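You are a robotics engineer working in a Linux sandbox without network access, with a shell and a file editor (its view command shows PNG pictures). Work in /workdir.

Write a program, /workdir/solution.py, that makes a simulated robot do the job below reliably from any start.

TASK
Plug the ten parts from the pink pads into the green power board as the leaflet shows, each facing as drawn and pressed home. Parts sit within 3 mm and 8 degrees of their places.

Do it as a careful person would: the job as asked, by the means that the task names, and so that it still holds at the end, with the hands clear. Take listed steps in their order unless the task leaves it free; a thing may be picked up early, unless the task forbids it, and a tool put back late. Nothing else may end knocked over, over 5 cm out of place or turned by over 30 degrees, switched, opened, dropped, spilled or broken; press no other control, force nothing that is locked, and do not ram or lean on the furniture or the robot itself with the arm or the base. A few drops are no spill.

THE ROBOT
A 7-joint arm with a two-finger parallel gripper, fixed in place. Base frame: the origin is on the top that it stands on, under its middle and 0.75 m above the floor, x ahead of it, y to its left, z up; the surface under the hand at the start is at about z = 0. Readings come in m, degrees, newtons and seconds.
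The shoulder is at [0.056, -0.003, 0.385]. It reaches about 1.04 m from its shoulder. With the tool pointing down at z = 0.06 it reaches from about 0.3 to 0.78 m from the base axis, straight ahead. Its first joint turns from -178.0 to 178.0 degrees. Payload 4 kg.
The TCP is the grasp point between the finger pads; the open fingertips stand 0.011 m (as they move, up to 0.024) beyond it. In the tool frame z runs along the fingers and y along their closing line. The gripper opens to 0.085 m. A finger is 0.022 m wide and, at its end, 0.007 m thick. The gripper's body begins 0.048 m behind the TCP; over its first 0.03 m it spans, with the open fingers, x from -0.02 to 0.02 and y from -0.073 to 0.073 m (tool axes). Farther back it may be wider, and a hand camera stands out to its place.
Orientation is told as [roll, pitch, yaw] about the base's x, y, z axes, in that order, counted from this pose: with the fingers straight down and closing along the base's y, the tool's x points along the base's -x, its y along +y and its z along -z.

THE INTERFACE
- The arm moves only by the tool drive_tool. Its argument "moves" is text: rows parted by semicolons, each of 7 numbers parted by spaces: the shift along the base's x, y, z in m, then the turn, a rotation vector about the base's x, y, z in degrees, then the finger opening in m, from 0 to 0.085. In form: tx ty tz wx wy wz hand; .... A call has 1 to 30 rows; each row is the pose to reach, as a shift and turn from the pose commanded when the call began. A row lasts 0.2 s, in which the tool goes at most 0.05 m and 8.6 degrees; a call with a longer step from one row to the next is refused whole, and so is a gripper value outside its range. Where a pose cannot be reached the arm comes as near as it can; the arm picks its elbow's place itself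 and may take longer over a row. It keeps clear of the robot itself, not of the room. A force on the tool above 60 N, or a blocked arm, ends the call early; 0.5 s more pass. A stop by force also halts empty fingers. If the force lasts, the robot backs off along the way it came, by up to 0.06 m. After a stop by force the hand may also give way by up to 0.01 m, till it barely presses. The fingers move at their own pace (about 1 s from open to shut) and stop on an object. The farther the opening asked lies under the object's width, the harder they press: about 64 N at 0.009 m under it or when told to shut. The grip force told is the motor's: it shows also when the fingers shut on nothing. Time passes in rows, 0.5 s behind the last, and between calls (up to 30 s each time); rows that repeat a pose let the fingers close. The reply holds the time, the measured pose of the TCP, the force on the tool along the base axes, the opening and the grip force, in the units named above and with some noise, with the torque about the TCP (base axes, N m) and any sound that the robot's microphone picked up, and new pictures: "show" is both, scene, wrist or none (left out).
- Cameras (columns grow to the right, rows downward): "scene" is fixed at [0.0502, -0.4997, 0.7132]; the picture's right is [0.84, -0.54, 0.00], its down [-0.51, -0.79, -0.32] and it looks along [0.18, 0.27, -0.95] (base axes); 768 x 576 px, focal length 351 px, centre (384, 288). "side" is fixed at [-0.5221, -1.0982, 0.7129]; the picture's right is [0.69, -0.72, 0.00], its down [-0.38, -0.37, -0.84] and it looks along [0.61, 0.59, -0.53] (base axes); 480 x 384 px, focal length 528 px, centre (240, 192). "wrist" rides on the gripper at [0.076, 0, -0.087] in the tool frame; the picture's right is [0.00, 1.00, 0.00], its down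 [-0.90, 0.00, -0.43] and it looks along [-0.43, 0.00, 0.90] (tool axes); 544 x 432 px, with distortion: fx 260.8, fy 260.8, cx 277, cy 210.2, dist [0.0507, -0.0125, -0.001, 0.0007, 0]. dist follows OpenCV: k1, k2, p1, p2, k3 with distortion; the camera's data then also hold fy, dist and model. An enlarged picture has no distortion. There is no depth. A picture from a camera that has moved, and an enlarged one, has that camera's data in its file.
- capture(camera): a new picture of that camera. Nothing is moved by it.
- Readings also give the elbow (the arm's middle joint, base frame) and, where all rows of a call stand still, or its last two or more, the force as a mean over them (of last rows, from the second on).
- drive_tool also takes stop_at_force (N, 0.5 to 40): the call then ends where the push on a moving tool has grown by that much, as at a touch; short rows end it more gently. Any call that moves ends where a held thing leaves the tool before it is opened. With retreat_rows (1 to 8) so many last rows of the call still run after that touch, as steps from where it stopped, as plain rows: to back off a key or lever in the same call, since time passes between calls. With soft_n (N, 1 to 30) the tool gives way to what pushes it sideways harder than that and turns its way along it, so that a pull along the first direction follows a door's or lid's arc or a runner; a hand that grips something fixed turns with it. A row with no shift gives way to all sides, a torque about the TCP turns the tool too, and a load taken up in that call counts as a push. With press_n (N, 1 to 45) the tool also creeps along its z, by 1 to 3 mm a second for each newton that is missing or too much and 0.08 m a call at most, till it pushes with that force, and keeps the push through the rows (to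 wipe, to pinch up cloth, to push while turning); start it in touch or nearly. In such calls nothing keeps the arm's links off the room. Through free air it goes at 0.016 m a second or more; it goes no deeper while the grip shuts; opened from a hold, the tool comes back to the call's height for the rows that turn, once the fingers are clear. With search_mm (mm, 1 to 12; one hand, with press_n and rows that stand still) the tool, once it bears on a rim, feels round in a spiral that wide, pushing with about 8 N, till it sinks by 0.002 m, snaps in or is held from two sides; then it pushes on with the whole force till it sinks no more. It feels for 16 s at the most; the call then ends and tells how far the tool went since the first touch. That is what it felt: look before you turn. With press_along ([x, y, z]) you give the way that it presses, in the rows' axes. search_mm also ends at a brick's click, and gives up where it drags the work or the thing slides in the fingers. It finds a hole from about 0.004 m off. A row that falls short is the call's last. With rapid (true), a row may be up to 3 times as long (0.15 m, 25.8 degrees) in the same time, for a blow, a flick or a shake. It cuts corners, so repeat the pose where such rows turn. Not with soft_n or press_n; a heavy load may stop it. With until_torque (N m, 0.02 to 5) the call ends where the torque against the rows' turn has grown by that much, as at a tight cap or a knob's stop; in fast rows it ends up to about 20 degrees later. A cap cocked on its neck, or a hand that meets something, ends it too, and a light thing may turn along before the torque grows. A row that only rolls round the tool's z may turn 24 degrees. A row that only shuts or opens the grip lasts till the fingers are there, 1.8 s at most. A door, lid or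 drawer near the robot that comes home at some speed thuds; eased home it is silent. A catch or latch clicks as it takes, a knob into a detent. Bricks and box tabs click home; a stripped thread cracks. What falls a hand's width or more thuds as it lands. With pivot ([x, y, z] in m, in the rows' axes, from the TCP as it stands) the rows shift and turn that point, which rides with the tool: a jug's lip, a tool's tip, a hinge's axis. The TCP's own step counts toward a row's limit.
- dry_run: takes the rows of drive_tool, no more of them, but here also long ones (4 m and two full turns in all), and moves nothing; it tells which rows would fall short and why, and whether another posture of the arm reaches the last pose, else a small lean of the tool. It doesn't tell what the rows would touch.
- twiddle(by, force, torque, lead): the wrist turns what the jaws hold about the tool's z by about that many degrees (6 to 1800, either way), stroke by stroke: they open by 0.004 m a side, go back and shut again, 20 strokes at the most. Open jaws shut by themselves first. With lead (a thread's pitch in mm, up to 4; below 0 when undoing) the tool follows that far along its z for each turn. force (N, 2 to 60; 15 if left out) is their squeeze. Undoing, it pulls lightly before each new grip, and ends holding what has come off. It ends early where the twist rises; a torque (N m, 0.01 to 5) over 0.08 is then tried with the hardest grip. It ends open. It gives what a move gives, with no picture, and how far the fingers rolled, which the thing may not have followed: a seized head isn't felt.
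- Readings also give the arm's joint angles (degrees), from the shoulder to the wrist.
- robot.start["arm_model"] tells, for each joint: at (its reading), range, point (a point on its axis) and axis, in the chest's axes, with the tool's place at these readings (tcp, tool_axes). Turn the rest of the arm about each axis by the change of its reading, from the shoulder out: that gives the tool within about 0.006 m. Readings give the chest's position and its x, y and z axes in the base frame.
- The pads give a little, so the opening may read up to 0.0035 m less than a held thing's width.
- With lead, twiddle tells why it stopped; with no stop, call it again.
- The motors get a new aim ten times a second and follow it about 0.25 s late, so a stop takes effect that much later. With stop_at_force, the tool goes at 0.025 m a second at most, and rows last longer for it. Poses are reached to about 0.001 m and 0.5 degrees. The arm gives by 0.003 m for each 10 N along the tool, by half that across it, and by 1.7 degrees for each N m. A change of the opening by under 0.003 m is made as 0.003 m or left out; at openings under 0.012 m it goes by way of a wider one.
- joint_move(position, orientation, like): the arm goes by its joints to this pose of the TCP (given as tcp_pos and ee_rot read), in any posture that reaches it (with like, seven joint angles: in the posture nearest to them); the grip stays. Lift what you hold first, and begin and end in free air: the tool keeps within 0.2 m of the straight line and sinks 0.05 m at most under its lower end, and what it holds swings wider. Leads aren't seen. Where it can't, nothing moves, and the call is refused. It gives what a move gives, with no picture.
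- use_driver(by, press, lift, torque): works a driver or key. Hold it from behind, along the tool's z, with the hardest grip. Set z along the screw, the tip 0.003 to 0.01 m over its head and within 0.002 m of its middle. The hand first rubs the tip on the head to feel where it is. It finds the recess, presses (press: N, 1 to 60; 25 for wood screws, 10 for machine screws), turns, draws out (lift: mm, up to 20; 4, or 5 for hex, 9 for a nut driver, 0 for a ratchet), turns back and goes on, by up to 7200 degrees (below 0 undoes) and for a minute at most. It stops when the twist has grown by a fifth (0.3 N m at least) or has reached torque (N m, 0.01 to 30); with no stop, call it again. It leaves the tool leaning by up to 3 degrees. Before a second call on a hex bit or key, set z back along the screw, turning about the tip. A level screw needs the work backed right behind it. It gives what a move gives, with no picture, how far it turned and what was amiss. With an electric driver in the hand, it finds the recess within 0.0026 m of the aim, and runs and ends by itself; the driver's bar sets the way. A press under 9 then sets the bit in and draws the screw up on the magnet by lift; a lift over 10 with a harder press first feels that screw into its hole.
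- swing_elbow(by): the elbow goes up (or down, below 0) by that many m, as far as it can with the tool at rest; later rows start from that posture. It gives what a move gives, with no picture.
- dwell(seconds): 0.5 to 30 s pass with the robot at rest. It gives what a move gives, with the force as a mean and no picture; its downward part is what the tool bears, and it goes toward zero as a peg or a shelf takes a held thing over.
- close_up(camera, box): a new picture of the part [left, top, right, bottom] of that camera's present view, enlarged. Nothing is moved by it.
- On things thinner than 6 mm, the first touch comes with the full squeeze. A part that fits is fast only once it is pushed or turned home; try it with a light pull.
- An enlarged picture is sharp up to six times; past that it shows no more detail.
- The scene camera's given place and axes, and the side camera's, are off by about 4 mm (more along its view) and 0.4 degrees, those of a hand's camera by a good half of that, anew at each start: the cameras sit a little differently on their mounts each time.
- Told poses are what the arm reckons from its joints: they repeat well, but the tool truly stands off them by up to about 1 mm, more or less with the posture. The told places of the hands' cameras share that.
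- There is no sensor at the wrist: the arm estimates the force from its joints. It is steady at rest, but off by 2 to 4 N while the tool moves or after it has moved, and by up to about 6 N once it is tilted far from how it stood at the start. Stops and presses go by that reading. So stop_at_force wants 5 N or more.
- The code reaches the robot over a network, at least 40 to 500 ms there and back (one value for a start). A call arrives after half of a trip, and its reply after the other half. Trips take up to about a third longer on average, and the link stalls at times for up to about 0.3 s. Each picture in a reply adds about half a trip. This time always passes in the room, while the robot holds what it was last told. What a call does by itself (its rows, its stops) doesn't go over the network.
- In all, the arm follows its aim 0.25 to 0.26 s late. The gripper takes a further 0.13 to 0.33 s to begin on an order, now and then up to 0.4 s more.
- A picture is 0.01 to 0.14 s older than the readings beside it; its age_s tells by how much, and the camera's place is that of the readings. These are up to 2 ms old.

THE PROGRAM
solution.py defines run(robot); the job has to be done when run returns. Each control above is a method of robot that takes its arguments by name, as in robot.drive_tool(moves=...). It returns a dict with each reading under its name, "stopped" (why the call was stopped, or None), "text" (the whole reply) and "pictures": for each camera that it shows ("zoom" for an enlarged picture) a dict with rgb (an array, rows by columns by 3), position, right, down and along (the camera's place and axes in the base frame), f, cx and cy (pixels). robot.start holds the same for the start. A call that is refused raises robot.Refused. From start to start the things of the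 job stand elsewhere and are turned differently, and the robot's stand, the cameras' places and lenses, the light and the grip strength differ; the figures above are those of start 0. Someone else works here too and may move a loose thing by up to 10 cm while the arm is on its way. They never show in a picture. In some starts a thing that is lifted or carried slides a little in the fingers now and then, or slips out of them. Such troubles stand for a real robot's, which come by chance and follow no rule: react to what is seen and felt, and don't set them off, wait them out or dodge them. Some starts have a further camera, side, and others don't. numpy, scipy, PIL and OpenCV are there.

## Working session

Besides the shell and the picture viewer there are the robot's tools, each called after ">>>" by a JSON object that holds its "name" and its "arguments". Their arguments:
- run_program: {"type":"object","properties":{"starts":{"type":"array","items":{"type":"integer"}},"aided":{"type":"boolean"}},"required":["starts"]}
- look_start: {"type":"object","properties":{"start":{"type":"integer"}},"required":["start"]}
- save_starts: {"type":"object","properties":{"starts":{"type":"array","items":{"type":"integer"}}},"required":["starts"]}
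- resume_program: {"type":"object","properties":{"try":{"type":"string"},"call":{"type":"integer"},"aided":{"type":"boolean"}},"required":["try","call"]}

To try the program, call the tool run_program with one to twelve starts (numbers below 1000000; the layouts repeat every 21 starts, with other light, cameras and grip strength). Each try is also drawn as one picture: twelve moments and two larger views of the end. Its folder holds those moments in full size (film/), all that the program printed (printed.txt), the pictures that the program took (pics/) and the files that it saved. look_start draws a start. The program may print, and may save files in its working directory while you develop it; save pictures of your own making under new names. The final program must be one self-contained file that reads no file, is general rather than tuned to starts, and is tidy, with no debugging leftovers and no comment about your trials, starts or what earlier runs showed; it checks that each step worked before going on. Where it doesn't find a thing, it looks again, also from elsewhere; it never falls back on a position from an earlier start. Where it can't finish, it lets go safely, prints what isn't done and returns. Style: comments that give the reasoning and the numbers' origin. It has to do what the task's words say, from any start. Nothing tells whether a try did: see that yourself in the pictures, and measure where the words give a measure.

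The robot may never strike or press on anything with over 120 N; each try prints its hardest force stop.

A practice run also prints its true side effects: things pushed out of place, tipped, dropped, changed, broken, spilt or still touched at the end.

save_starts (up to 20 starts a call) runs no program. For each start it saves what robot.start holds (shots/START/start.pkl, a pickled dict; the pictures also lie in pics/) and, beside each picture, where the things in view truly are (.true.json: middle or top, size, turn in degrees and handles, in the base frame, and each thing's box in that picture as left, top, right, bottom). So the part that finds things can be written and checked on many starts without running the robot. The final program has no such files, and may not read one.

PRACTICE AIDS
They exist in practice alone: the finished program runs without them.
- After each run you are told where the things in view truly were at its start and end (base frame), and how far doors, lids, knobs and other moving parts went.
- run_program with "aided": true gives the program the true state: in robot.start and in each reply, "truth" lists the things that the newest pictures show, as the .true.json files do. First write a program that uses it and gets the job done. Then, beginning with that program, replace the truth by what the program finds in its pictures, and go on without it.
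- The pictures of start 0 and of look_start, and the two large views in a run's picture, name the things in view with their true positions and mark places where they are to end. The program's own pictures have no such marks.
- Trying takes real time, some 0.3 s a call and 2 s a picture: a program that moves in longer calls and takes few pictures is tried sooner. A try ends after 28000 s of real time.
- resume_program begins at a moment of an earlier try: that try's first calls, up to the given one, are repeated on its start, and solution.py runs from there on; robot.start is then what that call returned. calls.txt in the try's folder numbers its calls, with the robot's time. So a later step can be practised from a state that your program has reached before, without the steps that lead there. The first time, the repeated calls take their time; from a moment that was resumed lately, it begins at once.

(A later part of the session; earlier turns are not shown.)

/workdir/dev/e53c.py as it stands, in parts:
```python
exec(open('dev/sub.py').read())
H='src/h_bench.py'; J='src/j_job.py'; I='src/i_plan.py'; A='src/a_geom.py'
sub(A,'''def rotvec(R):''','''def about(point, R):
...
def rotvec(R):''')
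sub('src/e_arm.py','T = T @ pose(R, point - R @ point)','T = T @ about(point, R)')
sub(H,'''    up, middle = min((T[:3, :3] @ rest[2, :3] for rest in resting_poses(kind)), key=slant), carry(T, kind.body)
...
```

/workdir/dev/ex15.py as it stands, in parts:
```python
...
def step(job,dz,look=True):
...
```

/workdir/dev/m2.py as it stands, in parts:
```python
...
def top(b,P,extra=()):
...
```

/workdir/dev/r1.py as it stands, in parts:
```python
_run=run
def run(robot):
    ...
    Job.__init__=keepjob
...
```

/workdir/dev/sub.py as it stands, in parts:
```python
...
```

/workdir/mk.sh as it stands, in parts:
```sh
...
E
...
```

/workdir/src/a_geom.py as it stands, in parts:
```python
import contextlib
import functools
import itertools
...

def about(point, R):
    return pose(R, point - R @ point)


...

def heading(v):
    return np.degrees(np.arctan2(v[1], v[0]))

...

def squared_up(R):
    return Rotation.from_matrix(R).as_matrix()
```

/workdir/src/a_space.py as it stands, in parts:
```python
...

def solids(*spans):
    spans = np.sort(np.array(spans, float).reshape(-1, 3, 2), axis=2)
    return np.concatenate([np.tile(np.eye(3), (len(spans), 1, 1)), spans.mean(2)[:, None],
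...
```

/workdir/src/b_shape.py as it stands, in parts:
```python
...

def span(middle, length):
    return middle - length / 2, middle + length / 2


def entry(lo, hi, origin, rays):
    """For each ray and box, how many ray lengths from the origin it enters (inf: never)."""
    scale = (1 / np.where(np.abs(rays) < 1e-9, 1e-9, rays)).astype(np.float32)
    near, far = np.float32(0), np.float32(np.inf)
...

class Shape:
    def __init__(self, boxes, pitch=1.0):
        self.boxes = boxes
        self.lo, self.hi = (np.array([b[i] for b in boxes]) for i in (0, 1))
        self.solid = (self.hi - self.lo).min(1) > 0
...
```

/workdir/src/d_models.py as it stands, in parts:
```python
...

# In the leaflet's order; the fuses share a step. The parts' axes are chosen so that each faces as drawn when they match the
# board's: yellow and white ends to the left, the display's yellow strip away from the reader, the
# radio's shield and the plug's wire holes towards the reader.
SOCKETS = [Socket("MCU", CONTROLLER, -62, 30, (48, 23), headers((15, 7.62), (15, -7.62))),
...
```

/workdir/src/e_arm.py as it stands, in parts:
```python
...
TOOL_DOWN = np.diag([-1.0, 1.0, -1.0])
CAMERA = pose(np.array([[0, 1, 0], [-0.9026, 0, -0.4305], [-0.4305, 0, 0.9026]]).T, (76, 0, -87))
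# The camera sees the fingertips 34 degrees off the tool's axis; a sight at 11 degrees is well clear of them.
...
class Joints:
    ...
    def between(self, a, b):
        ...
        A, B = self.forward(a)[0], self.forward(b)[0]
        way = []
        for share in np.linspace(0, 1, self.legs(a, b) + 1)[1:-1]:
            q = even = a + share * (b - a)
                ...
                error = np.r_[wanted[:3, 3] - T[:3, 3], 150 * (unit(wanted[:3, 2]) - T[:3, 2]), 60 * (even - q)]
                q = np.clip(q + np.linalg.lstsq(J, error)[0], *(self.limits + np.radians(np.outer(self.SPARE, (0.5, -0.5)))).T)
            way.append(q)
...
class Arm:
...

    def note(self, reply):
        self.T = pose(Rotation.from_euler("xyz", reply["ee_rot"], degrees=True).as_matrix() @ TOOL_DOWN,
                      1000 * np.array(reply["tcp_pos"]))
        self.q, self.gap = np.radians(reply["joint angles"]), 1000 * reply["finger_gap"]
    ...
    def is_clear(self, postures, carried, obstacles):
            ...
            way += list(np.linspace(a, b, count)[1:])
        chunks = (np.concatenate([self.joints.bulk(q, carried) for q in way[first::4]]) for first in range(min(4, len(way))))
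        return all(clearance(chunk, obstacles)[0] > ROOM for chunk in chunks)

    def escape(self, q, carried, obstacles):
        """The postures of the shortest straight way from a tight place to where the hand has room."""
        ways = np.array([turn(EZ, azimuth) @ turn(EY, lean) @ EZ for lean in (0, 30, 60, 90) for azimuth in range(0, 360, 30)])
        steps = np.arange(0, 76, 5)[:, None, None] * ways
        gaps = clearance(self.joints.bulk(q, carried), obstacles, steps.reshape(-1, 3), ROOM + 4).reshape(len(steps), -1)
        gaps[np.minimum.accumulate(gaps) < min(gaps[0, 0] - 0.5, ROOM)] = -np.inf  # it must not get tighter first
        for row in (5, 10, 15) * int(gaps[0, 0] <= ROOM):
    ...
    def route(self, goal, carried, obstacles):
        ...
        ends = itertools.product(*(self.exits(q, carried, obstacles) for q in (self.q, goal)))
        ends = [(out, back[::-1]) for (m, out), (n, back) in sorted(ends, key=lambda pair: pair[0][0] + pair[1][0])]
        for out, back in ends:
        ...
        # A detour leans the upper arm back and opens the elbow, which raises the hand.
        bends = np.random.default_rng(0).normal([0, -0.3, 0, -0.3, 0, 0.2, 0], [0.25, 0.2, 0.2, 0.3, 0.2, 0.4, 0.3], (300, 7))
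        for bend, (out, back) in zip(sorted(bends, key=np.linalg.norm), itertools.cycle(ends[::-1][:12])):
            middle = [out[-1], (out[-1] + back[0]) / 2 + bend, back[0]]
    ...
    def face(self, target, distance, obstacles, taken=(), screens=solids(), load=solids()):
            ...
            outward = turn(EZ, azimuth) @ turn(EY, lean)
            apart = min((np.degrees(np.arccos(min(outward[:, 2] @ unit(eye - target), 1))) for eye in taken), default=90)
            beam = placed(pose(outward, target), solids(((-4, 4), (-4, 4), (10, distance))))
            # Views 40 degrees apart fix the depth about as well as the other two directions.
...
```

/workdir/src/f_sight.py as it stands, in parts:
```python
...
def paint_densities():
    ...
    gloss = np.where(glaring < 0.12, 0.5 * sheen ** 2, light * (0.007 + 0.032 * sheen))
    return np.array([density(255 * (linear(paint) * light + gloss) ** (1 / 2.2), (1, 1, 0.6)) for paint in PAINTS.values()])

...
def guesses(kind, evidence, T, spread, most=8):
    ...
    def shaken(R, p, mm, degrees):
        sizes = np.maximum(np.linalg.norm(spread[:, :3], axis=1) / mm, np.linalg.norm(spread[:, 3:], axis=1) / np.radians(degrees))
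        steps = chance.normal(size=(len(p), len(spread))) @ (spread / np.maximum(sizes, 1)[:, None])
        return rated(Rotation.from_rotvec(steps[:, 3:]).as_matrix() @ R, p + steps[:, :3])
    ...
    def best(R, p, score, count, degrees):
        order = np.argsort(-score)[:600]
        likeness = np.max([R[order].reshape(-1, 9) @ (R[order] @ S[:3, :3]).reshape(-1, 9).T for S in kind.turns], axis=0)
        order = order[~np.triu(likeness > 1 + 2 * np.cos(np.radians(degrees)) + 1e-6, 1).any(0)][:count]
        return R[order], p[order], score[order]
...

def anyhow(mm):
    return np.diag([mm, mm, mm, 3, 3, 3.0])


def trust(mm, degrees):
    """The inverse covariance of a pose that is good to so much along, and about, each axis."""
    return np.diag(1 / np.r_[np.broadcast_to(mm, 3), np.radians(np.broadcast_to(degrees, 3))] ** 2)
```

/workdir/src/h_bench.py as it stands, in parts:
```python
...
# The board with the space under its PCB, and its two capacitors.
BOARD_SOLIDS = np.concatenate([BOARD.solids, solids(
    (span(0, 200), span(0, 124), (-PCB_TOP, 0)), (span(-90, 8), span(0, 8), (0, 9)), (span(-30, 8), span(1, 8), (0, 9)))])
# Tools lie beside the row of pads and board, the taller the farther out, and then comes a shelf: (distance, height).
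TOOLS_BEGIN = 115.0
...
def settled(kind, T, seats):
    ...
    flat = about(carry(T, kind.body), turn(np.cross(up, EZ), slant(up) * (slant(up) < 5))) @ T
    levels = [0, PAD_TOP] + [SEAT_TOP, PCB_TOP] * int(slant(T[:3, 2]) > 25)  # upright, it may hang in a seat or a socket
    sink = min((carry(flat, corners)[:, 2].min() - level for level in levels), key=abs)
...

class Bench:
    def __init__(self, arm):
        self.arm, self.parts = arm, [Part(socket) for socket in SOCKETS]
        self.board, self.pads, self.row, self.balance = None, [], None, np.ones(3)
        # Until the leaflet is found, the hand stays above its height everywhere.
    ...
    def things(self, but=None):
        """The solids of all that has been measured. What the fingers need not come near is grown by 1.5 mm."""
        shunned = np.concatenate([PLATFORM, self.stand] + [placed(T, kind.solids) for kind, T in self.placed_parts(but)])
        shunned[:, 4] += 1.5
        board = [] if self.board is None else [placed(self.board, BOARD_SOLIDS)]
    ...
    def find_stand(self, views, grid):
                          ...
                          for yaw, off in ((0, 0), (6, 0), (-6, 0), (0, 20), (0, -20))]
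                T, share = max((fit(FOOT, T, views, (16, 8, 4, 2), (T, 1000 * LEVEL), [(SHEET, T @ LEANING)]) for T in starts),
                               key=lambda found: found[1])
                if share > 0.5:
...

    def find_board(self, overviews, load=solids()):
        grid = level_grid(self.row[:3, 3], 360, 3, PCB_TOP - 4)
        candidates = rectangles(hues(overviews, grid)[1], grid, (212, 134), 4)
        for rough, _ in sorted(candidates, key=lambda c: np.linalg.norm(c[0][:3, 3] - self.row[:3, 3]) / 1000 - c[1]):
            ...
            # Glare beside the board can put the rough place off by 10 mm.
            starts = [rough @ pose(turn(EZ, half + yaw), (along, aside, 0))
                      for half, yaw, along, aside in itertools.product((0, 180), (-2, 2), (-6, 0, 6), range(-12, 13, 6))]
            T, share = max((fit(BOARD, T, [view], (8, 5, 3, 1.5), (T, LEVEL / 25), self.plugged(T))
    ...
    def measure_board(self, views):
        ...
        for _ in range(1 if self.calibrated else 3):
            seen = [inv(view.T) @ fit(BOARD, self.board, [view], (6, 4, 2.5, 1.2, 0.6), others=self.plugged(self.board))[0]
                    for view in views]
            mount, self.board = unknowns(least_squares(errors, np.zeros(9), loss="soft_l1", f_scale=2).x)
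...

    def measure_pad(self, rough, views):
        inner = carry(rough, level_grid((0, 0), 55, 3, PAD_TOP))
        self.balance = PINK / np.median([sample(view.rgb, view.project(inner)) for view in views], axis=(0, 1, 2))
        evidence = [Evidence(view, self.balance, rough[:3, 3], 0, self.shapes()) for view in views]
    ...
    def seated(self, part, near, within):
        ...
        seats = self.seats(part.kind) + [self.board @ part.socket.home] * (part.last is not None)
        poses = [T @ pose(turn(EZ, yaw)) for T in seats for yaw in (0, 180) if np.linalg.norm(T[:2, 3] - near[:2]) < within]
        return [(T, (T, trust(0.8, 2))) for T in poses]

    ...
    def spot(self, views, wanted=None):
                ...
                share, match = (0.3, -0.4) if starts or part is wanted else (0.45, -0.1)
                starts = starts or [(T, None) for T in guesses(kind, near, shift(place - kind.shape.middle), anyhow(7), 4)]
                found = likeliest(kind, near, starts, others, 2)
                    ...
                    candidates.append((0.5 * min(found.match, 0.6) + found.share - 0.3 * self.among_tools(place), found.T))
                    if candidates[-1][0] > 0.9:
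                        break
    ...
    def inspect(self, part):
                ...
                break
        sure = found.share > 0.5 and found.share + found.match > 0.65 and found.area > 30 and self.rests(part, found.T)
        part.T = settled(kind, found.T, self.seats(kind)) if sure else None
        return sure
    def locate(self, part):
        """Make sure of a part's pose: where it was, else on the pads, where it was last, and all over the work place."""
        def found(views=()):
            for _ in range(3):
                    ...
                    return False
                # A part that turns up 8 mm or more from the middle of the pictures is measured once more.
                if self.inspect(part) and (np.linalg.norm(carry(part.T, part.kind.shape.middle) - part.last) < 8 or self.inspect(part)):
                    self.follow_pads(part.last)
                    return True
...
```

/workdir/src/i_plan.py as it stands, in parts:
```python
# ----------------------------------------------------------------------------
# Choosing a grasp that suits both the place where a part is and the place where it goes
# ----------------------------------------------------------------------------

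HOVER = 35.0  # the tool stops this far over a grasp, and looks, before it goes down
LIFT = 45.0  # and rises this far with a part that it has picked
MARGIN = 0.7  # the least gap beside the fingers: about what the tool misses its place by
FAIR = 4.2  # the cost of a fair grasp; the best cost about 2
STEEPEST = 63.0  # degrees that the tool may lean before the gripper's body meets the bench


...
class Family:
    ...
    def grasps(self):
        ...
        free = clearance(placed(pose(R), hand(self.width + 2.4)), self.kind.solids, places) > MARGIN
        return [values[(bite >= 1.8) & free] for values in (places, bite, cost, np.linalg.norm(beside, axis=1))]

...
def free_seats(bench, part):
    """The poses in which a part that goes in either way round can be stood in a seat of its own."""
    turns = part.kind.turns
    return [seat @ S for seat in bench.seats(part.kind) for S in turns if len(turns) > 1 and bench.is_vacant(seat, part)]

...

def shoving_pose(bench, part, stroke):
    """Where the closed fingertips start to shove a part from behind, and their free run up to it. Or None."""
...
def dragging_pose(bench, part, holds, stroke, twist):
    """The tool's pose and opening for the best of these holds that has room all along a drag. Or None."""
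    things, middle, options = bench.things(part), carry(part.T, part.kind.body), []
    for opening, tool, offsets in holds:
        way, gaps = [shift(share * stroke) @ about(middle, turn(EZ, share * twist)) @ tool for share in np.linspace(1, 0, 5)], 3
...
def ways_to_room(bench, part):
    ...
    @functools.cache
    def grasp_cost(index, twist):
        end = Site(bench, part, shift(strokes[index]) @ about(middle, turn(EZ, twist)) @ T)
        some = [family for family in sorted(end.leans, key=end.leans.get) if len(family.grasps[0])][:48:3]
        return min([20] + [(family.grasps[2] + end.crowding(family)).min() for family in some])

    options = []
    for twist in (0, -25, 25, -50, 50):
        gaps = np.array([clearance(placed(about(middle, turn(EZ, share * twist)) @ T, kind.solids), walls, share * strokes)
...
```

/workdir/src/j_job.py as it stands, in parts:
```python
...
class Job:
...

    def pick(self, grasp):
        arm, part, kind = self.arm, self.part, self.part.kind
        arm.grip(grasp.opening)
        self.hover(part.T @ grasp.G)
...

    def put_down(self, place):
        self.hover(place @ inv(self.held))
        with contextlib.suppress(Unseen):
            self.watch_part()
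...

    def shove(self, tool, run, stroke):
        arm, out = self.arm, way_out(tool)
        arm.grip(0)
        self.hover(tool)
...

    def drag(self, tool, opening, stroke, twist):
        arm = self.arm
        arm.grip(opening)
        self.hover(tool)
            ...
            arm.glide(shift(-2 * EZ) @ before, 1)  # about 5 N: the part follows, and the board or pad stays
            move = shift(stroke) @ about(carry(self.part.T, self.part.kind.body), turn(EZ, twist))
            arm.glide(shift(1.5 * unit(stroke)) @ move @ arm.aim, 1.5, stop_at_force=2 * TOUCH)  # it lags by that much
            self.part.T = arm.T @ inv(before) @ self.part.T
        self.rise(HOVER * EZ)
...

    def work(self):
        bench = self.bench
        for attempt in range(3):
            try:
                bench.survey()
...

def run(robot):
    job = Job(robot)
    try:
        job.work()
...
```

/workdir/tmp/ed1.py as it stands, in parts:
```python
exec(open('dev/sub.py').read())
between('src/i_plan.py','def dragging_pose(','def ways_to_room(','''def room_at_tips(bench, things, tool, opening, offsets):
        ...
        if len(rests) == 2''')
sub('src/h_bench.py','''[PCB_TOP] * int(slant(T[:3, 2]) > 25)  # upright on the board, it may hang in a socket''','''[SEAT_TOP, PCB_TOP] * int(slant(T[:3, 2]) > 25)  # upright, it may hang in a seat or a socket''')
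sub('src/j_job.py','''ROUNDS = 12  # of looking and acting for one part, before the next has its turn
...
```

```bash
cd /workdir && cp solution.py tmp/before_tidy.py && cat > tmp/ed2.py <<'E'
exec(open('dev/sub.py').read())
# header
sub('a_geom.py','import contextlib\n','''"""Plug the ten parts from the pink pads into the green power board.

The board, the pads and the parts are modelled as coloured boxes. Their colours find them in the hand
camera's pictures, and fitting the boxes' edges gives their poses to a few tenths of a millimetre.
For each part, in the leaflet's order, the program

  1. looks from close by where it is and how it lies,
  2. chooses a grasp that has room both there and at the socket; a part that lies badly is first put
     down another way, and one that is hemmed in is first slid free,
  3. measures how it sits in the fingers and where the socket is, and pushes its pins in until it snaps,
  4. lets go and checks in a picture that it is home.

Whatever goes wrong leads back to step 1. At the end the whole board is looked over once more.
"""

import contextlib
''')
# span and trust belong with the geometry
sub('b_shape.py','''def span(middle, length):
    return middle - length / 2, middle + length / 2


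''','')
sub('a_space.py','''def solids(*spans):
''','''def span(middle, length):
    return middle - length / 2, middle + length / 2


def solids(*spans):
    """Unturned solids, each from its three spans."""
''')
between('f_sight.py','''def anyhow(mm):''',None,'''def anyhow(mm):
    """The spread, for guesses, of a part that is within so many mm of a place and may lie any way up."""
    return np.diag([mm, mm, mm, 3, 3, 3.0])
''')
sub('a_geom.py','''def heading(v):''','''def trust(mm, degrees):
    """The inverse covariance of a pose that is good to so much along, and about, each axis."""
    return np.diag(1 / np.r_[np.broadcast_to(mm, 3), np.radians(np.broadcast_to(degrees, 3))] ** 2)


def heading(v):''')
sub('a_geom.py','''def squared_up(R):
''','''def squared_up(R):
    """The rotation nearest to axes that were told with few digits."""
''')
sub('a_geom.py','''def about(point, R):
''','''def about(point, R):
    """The move that turns by R about a point."""
''')
sub('b_shape.py','''class Shape:
''','''class Shape:
    """Boxes, with points along all their edges `pitch` mm apart: way runs along an edge, n1 and n2 are its faces."""

''')
sub('d_models.py','''# In the leaflet's order; the fuses share a step. The parts' axes are chosen so that each faces as drawn when they match the
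# board's: yellow and white ends to the left, the display's yellow strip away from the reader, the
# radio's shield and the plug's wire holes towards the reader.''','''# In the leaflet's order; the fuses share a step. The parts' axes are chosen so that each faces as drawn
# when they match the board's: yellow and white ends to the left, the display's yellow strip away from
# the reader, the radio's shield and the plug's wire holes towards the reader.''')
# arm
sub('e_arm.py','''CAMERA = pose(''','''# The hand camera's mount as specified; how it really sits is measured on the board.
CAMERA = pose(''')
sub('e_arm.py','''        way = []
        for share in np.linspace(0, 1, self.legs(a, b) + 1)[1:-1]:''','''        way, bounds = [], (self.limits + np.radians(np.outer(self.SPARE, (0.5, -0.5)))).T
        for share in np.linspace(0, 1, self.legs(a, b) + 1)[1:-1]:''')
sub('e_arm.py','''[0], *(self.limits + np.radians(np.outer(self.SPARE, (0.5, -0.5)))).T)''','''[0], *bounds)''')
sub('e_arm.py','''    def note(self, reply):
''','''    def note(self, reply):
        """Take in a reply's readings, and whether a snap was heard or the part was lost."""
''')
sub('e_arm.py','''        chunks = (np.concatenate([self.joints.bulk(q, carried) for q in way[first::4]]) for first in range(min(4, len(way))))
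        return all(clearance(chunk, obstacles)[0] > ROOM for chunk in chunks)''','''        chunks = ([self.joints.bulk(q, carried) for q in way[first::4]] for first in range(min(4, len(way))))
        return all(clearance(np.concatenate(chunk), obstacles)[0] > ROOM for chunk in chunks)''')
sub('e_arm.py','''        ways = np.array([turn(EZ, azimuth) @ turn(EY, lean) @ EZ for lean in (0, 30, 60, 90) for azimuth in range(0, 360, 30)])
        steps = np.arange(0, 76, 5)[:, None, None] * ways
        gaps = clearance(self.joints.bulk(q, carried), obstacles, steps.reshape(-1, 3), ROOM + 4).reshape(len(steps), -1)
''','''        ways = [turn(EZ, azimuth) @ turn(EY, lean) @ EZ for lean in (0, 30, 60, 90) for azimuth in range(0, 360, 30)]
        steps = np.arange(0, 76, 5)[:, None, None] * np.array(ways)
        gaps = clearance(self.joints.bulk(q, carried), obstacles, steps.reshape(-1, 3), ROOM + 4).reshape(-1, len(ways))
''')
sub('e_arm.py','''        ends = [(out, back[::-1]) for (m, out), (n, back) in sorted(''','''        ends = [(out, back[::-1]) for (_, out), (_, back) in sorted(''')
sub('e_arm.py','''        bends = np.random.default_rng(0).normal([0, -0.3, 0, -0.3, 0, 0.2, 0], [0.25, 0.2, 0.2, 0.3, 0.2, 0.4, 0.3], (300, 7))
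''','''        usual, scatter = [0, -0.3, 0, -0.3, 0, 0.2, 0], [0.25, 0.2, 0.2, 0.3, 0.2, 0.4, 0.3]
        bends = np.random.default_rng(0).normal(usual, scatter, (300, 7))
''')
sub('e_arm.py','''            apart = min((np.degrees(np.arccos(min(outward[:, 2] @ unit(eye - target), 1))) for eye in taken), default=90)
''','''            apart = min((slant((eye - target) @ outward) for eye in taken), default=90)
''')
# sight
sub('f_sight.py','''    return np.array([density(255 * (linear(paint) * light + gloss) ** (1 / 2.2), (1, 1, 0.6)) for paint in PAINTS.values()])''','''    looks = (255 * (linear(paint) * light + gloss) ** (1 / 2.2) for paint in PAINTS.values())
    return np.array([density(rgb, (1, 1, 0.6)) for rgb in looks])''')
sub('f_sight.py','''        sizes = np.maximum(np.linalg.norm(spread[:, :3], axis=1) / mm, np.linalg.norm(spread[:, 3:], axis=1) / np.radians(degrees))
''','''        sizes = (np.linalg.norm(spread.reshape(-1, 2, 3), axis=2) / [mm, np.radians(degrees)]).max(1)
''')
sub('f_sight.py','''        likeness = np.max([R[order].reshape(-1, 9) @ (R[order] @ S[:3, :3]).reshape(-1, 9).T for S in kind.turns], axis=0)
''','''        likeness = np.max([R[order].reshape(-1, 9) @ (R[order] @ S[:3, :3]).reshape(-1, 9).T for S in kind.turns], 0)
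''')
# bench
sub('h_bench.py','''BOARD_SOLIDS = np.concatenate([BOARD.solids, solids(
    (span(0, 200), span(0, 124), (-PCB_TOP, 0)), (span(-90, 8), span(0, 8), (0, 9)), (span(-30, 8), span(1, 8), (0, 9)))])''','''BOARD_SOLIDS = np.concatenate([BOARD.solids, solids(
    (span(0, 200), span(0, 124), (-PCB_TOP, 0)),
    (span(-90, 8), span(0, 8), (0, 9)), (span(-30, 8), span(1, 8), (0, 9)))])''')
sub('h_bench.py','''[SEAT_TOP, PCB_TOP] * int(slant(T[:3, 2]) > 25)  # upright, it may hang in a seat or a socket''','''[SEAT_TOP, PCB_TOP] * int(slant(T[:3, 2]) > 25)  # upright there, it may hang in holes''')
sub('h_bench.py','''class Bench:
''','''class Bench:
    """All that is known of the work place. row is the pose of the line through the pads, balance the white balance."""

''')
sub('h_bench.py','''        shunned = np.concatenate([PLATFORM, self.stand] + [placed(T, kind.solids) for kind, T in self.placed_parts(but)])
''','''        parts = [placed(T, kind.solids) for kind, T in self.placed_parts(but)]
        shunned = np.concatenate([PLATFORM, self.stand, *parts])
''')
sub('h_bench.py','''                T, share = max((fit(FOOT, T, views, (16, 8, 4, 2), (T, 1000 * LEVEL), [(SHEET, T @ LEANING)]) for T in starts),
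                               key=lambda found: found[1])''','''                T, share = max((fit(FOOT, T, views, (16, 8, 4, 2), (T, 1000 * LEVEL), [(SHEET, T @ LEANING)])
                                for T in starts), key=lambda found: found[1])''')
sub('h_bench.py','''    def find_board(self, overviews, load=solids()):
''','''    def find_board(self, overviews, load=solids()):
        """Find the board roughly in wide views, nearest to the row's middle first, then measure it from close by."""
''')
sub('h_bench.py','''            starts = [rough @ pose(turn(EZ, half + yaw), (along, aside, 0))
                      for half, yaw, along, aside in itertools.product((0, 180), (-2, 2), (-6, 0, 6), range(-12, 13, 6))]''','''            starts = [rough @ pose(turn(EZ, yaw), (along, aside, 0))
                      for yaw, along, aside in itertools.product((-2, 2, 178, 182), (-6, 0, 6), range(-12, 13, 6))]''')
sub('h_bench.py','''            seen = [inv(view.T) @ fit(BOARD, self.board, [view], (6, 4, 2.5, 1.2, 0.6), others=self.plugged(self.board))[0]
                    for view in views]''','''            others = self.plugged(self.board)
            seen = [inv(view.T) @ fit(BOARD, self.board, [view], (6, 4, 2.5, 1.2, 0.6), None, others)[0] for view in views]'''.replace('''            seen = [inv(view.T) @ fit(BOARD, self.board, [view], (6, 4, 2.5, 1.2, 0.6), None, others)[0] for view in views]''','''            seen = [inv(view.T) @ fit(BOARD, self.board, [view], (6, 4, 2.5, 1.2, 0.6), others=others)[0]
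                    for view in views]'''))
sub('h_bench.py','''    def measure_pad(self, rough, views):
''','''    def measure_pad(self, rough, views):
        """Tell which pad this is and its pose. Its pink also gives the camera's colour cast."""
''')
sub('h_bench.py','''        poses = [T @ pose(turn(EZ, yaw)) for T in seats for yaw in (0, 180) if np.linalg.norm(T[:2, 3] - near[:2]) < within]
''','''        seats = [T for T in seats if np.linalg.norm(T[:2, 3] - near[:2]) < within]
        poses = [T @ pose(turn(EZ, yaw)) for T in seats for yaw in (0, 180)]
''')
between('h_bench.py','''                starts = starts or [(T, None) for T in guesses(kind, near''','''                    if candidates[-1][0] > 0.9:''','''                rough = shift(place - kind.shape.middle)
                starts = starts or [(T, None) for T in guesses(kind, near, rough, anyhow(7), 4)]
                found = likeliest(kind, near, starts, others, 2)
                share = 0.2 if found.right > 40 else share  # 40 mm2 of the right colours do not come by chance
                if found.share > share and found.match > match and self.rests(part, found.T):
                    score = 0.5 * min(found.match, 0.6) + found.share - 0.3 * self.among_tools(place)
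                    candidates.append((score, found.T))
''')
sub('h_bench.py','''                    if candidates[-1][0] > 0.9:''','''                    if score > 0.9:''')
sub('h_bench.py','''        sure = found.share > 0.5 and found.share + found.match > 0.65 and found.area > 30 and self.rests(part, found.T)
''','''        # The right pose meets about three quarters of the edges; on something else a fit meets under half.
        sure = found.share > 0.5 and found.share + found.match > 0.65 and found.area > 30 and self.rests(part, found.T)
''')
sub('h_bench.py','''        """Make sure of a part's pose: where it was, else on the pads, where it was last, and all over the work place."""
        def found(views=()):''','''        """Make sure of a part's pose. Look where it was, then on the pads, then all over the work place."""
        def measured():
            # A part that turns up 8 mm or more from the middle of the pictures is measured once more.
            return self.inspect(part) and (np.linalg.norm(carry(part.T, part.kind.shape.middle) - part.last) < 8
                                           or self.inspect(part))

        def found(views=()):''')
sub('h_bench.py','''                # A part that turns up 8 mm or more from the middle of the pictures is measured once more.
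                if self.inspect(part) and (np.linalg.norm(carry(part.T, part.kind.shape.middle) - part.last) < 8 or self.inspect(part)):
''','''                if measured():
''')
E
python tmp/ed2.py && ./mk.sh && awk 'length>120{print FILENAME":"FNR": "$0}' src/*.py
```

```text
src/i_plan.py:40:         self.kind, self.axis, self.block, self.cost, self.R, self.width = kind, axis, block, cost, R, np.ptp(block[axis])
src/i_plan.py:46:         face = np.array(list(itertools.product(*[np.linspace(-h, h, 11) if k != self.axis else [0] for k, h in enumerate(half)])))
src/i_plan.py:100:         gaps = np.minimum(clearance(there, self.things, shifts, 3), clearance(there[12:], self.bench.clutter, shifts, 3))
src/i_plan.py:156:         yield from (seat @ pose(turn(EZ, yaw - heading(rest[:3, 0]))) @ rest for seat in bench.seats(kind) if bench.is_vacant(seat, part))
src/i_plan.py:162:     return [seat @ S for seat in bench.seats(part.kind) for S in turns if len(turns) > 1 and bench.is_vacant(seat, part)]
src/i_plan.py:180:     stops = [(Site(bench, part, place), Site(bench, part, shift(fall * EZ) @ place, 2)) for place, fall in stopovers(bench, part)
src/i_plan.py:181:              if np.linalg.norm((place - part.T)[:3, 3]) > 8 or angle(inv(place) @ part.T) > 20]  # not as it lies already
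src/i_plan.py:267:         way, gaps = [shift(share * stroke) @ about(middle, turn(EZ, share * twist)) @ tool for share in np.linspace(1, 0, 5)], 3
src/i_plan.py:270:         costs = 0.3 * np.linalg.norm(offsets - bool(opening) * (opening / 2 + 3.7) * EY, axis=1) + 2 * bool(opening) - gaps
src/i_plan.py:290:     strokes = np.array([0 * EX] + [s for s in strokes if clearance(solids([span(0, 1)] * 3), things, footing + s).max() < 0])
src/i_plan.py:300:         gaps = np.array([clearance(placed(about(middle, turn(EZ, share * twist)) @ T, kind.solids), walls, share * strokes)
src/i_plan.py:306:             cost += 4 * sum(np.linalg.norm(place - T[:3, 3]) < 6 and way @ unit(stroke) > 0.8 for place, way in part.shoves)
src/i_plan.py:311:     return [(stroke, twist) for _, stroke, twist in sorted(options, key=lambda option: option[0]) if stroke.any() or twist]
src/j_job.py:22:         fingers = Shape([box(*np.c_[middle - half, middle + half], "black") for *_, middle, half in hand(self.arm.gap)[:6]], pitch=50)
src/j_job.py:161:         # All these ways move the part up or down in the picture. A change of light leaves over 40 % of its edges in place.
src/j_job.py:182:         """Measure the board or a pad around a place on it, from where the hand is; they are loose and may have moved."""
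src/j_job.py:199:         """Pins in their holes sink by 1 mm under a light push. On the rim they don't, or the part tips in the fingers."""
src/j_job.py:242:             if clearance(placed(tool, hand(self.grasp.width)), self.bench.things())[0] < -1:  # less may be the camera's error
src/j_job.py:358:         """Shove or drag a part that the fingers cannot get round to where they can, or else set a neighbour farther off."""
src/j_job.py:362:             start = shoving_pose(bench, part, stroke) if twist is None else dragging_pose(bench, part, holds, stroke, twist)
src/j_job.py:442:                 if np.linalg.norm(tips[:2]) < 2.5 and tips[2] < part.kind.plug_length + 3 and lean < 25 and twist < 10 and presses < 2:
src/j_job.py:453:             except (Mishap, ValueError, cv2.error) as mishap:  # the last two come from pictures that show nothing of use
```

```bash
cd /workdir && cat > tmp/ed3.py <<'E'
exec(open('dev/sub.py').read())
f='i_plan.py'
sub(f,'''        self.kind, self.axis, self.block, self.cost, self.R, self.width = kind, axis, block, cost, R, np.ptp(block[axis])
''','''        self.kind, self.axis, self.block, self.cost, self.R = kind, axis, block, cost, R
        self.width = np.ptp(block[axis])
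''')
sub(f,'''        face = np.array(list(itertools.product(*[np.linspace(-h, h, 11) if k != self.axis else [0] for k, h in enumerate(half)])))
''','''        ticks = [np.linspace(-h, h, 11) if k != self.axis else [0] for k, h in enumerate(half)]
        face = np.array(list(itertools.product(*ticks)))
''')
sub(f,'''        return [values[(bite >= 1.8) & free] for''','''        # The tool's and the camera's errors together may take 1 mm off a bite.
        return [values[(bite >= 1.8) & free] for''')
sub(f,'''        gaps = np.minimum(clearance(there, self.things, shifts, 3), clearance(there[12:], self.bench.clutter, shifts, 3))
''','''        gaps = clearance(there, self.things, shifts, 3)
        gaps = np.minimum(gaps, clearance(there[12:], self.bench.clutter, shifts, 3))  # only fingers go among the tools
''')
sub(f,'''        yield from (seat @ pose(turn(EZ, yaw - heading(rest[:3, 0]))) @ rest for seat in bench.seats(kind) if bench.is_vacant(seat, part))
''','''        lying = pose(turn(EZ, yaw - heading(rest[:3, 0]))) @ rest
        yield from (seat @ lying for seat in bench.seats(kind) if bench.is_vacant(seat, part))
''')
sub(f,'''    turns = part.kind.turns
    return [seat @ S for seat in bench.seats(part.kind) for S in turns if len(turns) > 1 and bench.is_vacant(seat, part)]''','''    seats = [seat for seat in bench.seats(part.kind) if len(part.kind.turns) > 1 and bench.is_vacant(seat, part)]
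    return [seat @ S for seat in seats for S in part.kind.turns]''')
sub(f,'''    stops = [(Site(bench, part, place), Site(bench, part, shift(fall * EZ) @ place, 2)) for place, fall in stopovers(bench, part)
             if np.linalg.norm((place - part.T)[:3, 3]) > 8 or angle(inv(place) @ part.T) > 20]  # not as it lies already''','''    stops = [(Site(bench, part, T), Site(bench, part, shift(fall * EZ) @ T, 2)) for T, fall in stopovers(bench, part)
             if np.linalg.norm((T - part.T)[:3, 3]) > 8 or angle(inv(T) @ part.T) > 20]  # not as it lies already''')
sub(f,'''        way, gaps = [shift(share * stroke) @ about(middle, turn(EZ, share * twist)) @ tool for share in np.linspace(1, 0, 5)], 3
        for T in itertools.takewhile(lambda _: np.max(gaps) > 0, way):
            gaps = np.minimum(gaps, room_at_tips(bench, things, T, opening, offsets))
        costs = 0.3 * np.linalg.norm(offsets - bool(opening) * (opening / 2 + 3.7) * EY, axis=1) + 2 * bool(opening) - gaps
        options += [(cost, opening, offset, way) for cost, offset in zip(costs[gaps > 0], offsets[gaps > 0])]
    for _, opening, offset, way in sorted(options, key=lambda option: option[0])[:200]:
        if all(hover_posture(bench, T @ shift(offset)) is not None for T in (way[0], way[-1])):
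            return way[-1] @ shift(offset), opening
''','''        gaps = np.full(len(offsets), 3.0)
        for move in itertools.takewhile(lambda _: gaps.max() > 0, moves):
            gaps = np.minimum(gaps, room_at_tips(bench, things, move @ tool, opening, offsets))
        centre, cost = ((opening / 2 + 3.7) * EY, 2) if opening else (0, 0)  # two tips drag more surely than one
        costs = cost + 0.3 * np.linalg.norm(offsets - centre, axis=1) - gaps
        options += [(costs[k], tool @ shift(offsets[k]), opening) for k in np.flatnonzero(gaps > 0)]
    for _, tool, opening in sorted(options, key=lambda option: option[0])[:200]:
        if all(hover_posture(bench, T) is not None for T in (tool, moves[0] @ tool)):
            return tool, opening
''')
sub(f,'''    things, middle, options = bench.things(part), carry(part.T, part.kind.body), []
''','''    things, options = bench.things(part), []
    moves = [slid(part, share * stroke, share * twist) for share in np.linspace(1, 0, 5)]
''')
sub(f,'''def shoving_pose(''','''# ----------------------------------------------------------------------------
# Sliding a part free that lies where the fingers cannot get round it
# ----------------------------------------------------------------------------

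def slid(part, stroke, twist):
    """The move that slides a part by a stroke and turns it about its middle."""
    return shift(stroke) @ about(carry(part.T, part.kind.body), turn(EZ, twist))


def shoving_pose(''')
sub(f,'''    strokes = np.array([0 * EX] + [s for s in strokes if clearance(solids([span(0, 1)] * 3), things, footing + s).max() < 0])
''','''    probe = solids([span(0, 1)] * 3)
    strokes = np.array([0 * EX] + [s for s in strokes if clearance(probe, things, footing + s).max() < 0])
''')
sub(f,'''shift(strokes[index]) @ about(middle, turn(EZ, twist)) @ T)''','''slid(part, strokes[index], twist) @ T)''')
sub(f,'''placed(about(middle, turn(EZ, share * twist)) @ T, kind.solids)''','''placed(slid(part, 0 * EX, share * twist) @ T, kind.solids)''')
sub(f,'''            cost += 4 * sum(np.linalg.norm(place - T[:3, 3]) < 6 and way @ unit(stroke) > 0.8 for place, way in part.shoves)
''','''            cost += 4 * sum(way @ unit(stroke) > 0.8 for way in in_vain)
''')
sub(f,'''    options = []
    for twist in (0, -25''','''    options, in_vain = [], [way for place, way in part.shoves if np.linalg.norm(place - T[:3, 3]) < 6]
    for twist in (0, -25''')
sub(f,'''    return [(stroke, twist) for _, stroke, twist in sorted(options, key=lambda option: option[0]) if stroke.any() or twist]''','''    options.sort(key=lambda option: option[0])
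    return [(stroke, twist) for _, stroke, twist in options if stroke.any() or twist]''')
sub(f,'''def grasp_cost(index, twist):
''','''def grasp_cost(index, twist):
        """From a sample of the more upright grasps; 20 stands for none."""
''')
f='j_job.py'
sub(f,'''        fingers = Shape([box(*np.c_[middle - half, middle + half], "black") for *_, middle, half in hand(self.arm.gap)[:6]], pitch=50)
        return [(fingers, self.arm.T)] + ([] if self.held is None else [(self.part.kind.shape, self.arm.T @ self.held)])''','''        fingers = [box(*np.c_[middle - half, middle + half], "black") for *_, middle, half in hand(self.arm.gap)[:6]]
        held = [] if self.held is None else [(self.part.kind.shape, self.arm.T @ self.held)]
        return [(Shape(fingers, pitch=50), self.arm.T)] + held''')
sub(f,'''    def pick(self, grasp):
''','''    def pick(self, grasp):
        """Take the part by this grasp and lift it."""
''')
sub(f,'''        # All these ways move the part up or down in the picture. A change of light leaves over 40 % of its edges in place.
''','''        # All these ways move the part up or down in the picture, while other light leaves over 40 % of its edges put.
''')
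sub(f,'''        """Measure the board or a pad around a place on it, from where the hand is; they are loose and may have moved."""''','''        """Measure the board or a pad around a place on it, from where the hand is; both are loose and may move."""''')
sub(f,'''        """Pins in their holes sink by 1 mm under a light push. On the rim they don't, or the part tips in the fingers."""''','''        """Pins in their holes sink by 1 mm under a light push. On the rim they don't, or the part tips over."""''')
sub(f,'''            if clearance(placed(tool, hand(self.grasp.width)), self.bench.things())[0] < -1:  # less may be the camera's error
''','''            # An overlap of under 1 mm may be the camera's error.
            if clearance(placed(tool, hand(self.grasp.width)), self.bench.things())[0] < -1:
''')
sub(f,'''    def put_down(self, place):
''','''    def put_down(self, place):
        """Lower the held part to a pose, or until it touches, and let go."""
''')
sub(f,'''    def shove(self, tool, run, stroke):
''','''    def shove(self, tool, run, stroke):
        """Slide the part along with the shut fingertips behind it."""
''')
sub(f,'''    def drag(self, tool, opening, stroke, twist):
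''','''    def drag(self, tool, opening, stroke, twist):
        """Slide the part along with the fingertips pressed on its top."""
''')
sub(f,'''            move = shift(stroke) @ about(carry(self.part.T, self.part.kind.body), turn(EZ, twist))
            arm.glide(shift(1.5 * unit(stroke)) @ move @ arm.aim, 1.5, stop_at_force=2 * TOUCH)  # it lags by that much
''','''            lag = 1.5 * unit(stroke)  # the arm and the pads give by that much before the part moves
            arm.glide(slid(self.part, stroke + lag, twist) @ arm.aim, 1.5, stop_at_force=2 * TOUCH)
''')
sub(f,'''        """Shove or drag a part that the fingers cannot get round to where they can, or else set a neighbour farther off."""''','''        """Slide a hemmed-in part to where the fingers get round it, or else set a neighbour farther off."""''')
sub(f,'''            start = shoving_pose(bench, part, stroke) if twist is None else dragging_pose(bench, part, holds, stroke, twist)
            if start is not None:
                part.shoves.append((place, unit(stroke)))
                return self.shove(*start, stroke) if twist is None else self.drag(*start, stroke, twist)''','''            shoved = twist is None
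            start = shoving_pose(bench, part, stroke) if shoved else dragging_pose(bench, part, holds, stroke, twist)
            if start is not None:
                part.shoves.append((place, unit(stroke)))
                return self.shove(*start, stroke) if shoved else self.drag(*start, stroke, twist)''')
sub(f,'''                if np.linalg.norm(tips[:2]) < 2.5 and tips[2] < part.kind.plug_length + 3 and lean < 25 and twist < 10 and presses < 2:
''','''                in_holes = np.linalg.norm(tips[:2]) < 2.5 and tips[2] < part.kind.plug_length + 3
                if in_holes and lean < 25 and twist < 10 and presses < 2:
''')
sub(f,'''            except (Mishap, ValueError, cv2.error) as mishap:  # the last two come from pictures that show nothing of use''','''            except (Mishap, ValueError, cv2.error) as mishap:  # the last two come from pictures that show nothing''')
sub(f,'''    def work(self):
        bench = self.bench
        for attempt in range(3):''','''    def work(self):
        """Find the things, plug the parts in, check them all, and go over what is still open."""
        bench = self.bench
        for _ in range(3):''')
sub(f,'''def run(robot):
''','''def run(robot):
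    """Do the job, leave the hand free and clear, and tell what is not done."""
''')
E
python tmp/ed3.py && ./mk.sh && awk 'length>120{print FILENAME":"FNR": "$0}' src/*.py; python dev/lint.py; timeout 500 python dev/m3.py "7:[4,6,19,21,37]" "4:range(6)"
```

```text
nodoc ['found']
2377 120 0 0
red fuse 4 o75:35/50 G 11s
red fuse 6 d25/25 G 28s
red fuse 19 d7/50 G 8s
red fuse 21 d7/50 G 11s
red fuse 37 d7/-25 G 17s
radio 1 d7/25 G 16s
radio 2 o75:15 G 3s
radio 4 d15 G 5s
```

```bash
cd /workdir && ./mk.sh dev/hook.py dev/r1.py && cp -r src keep/src_056
```

```text
(no output)
```

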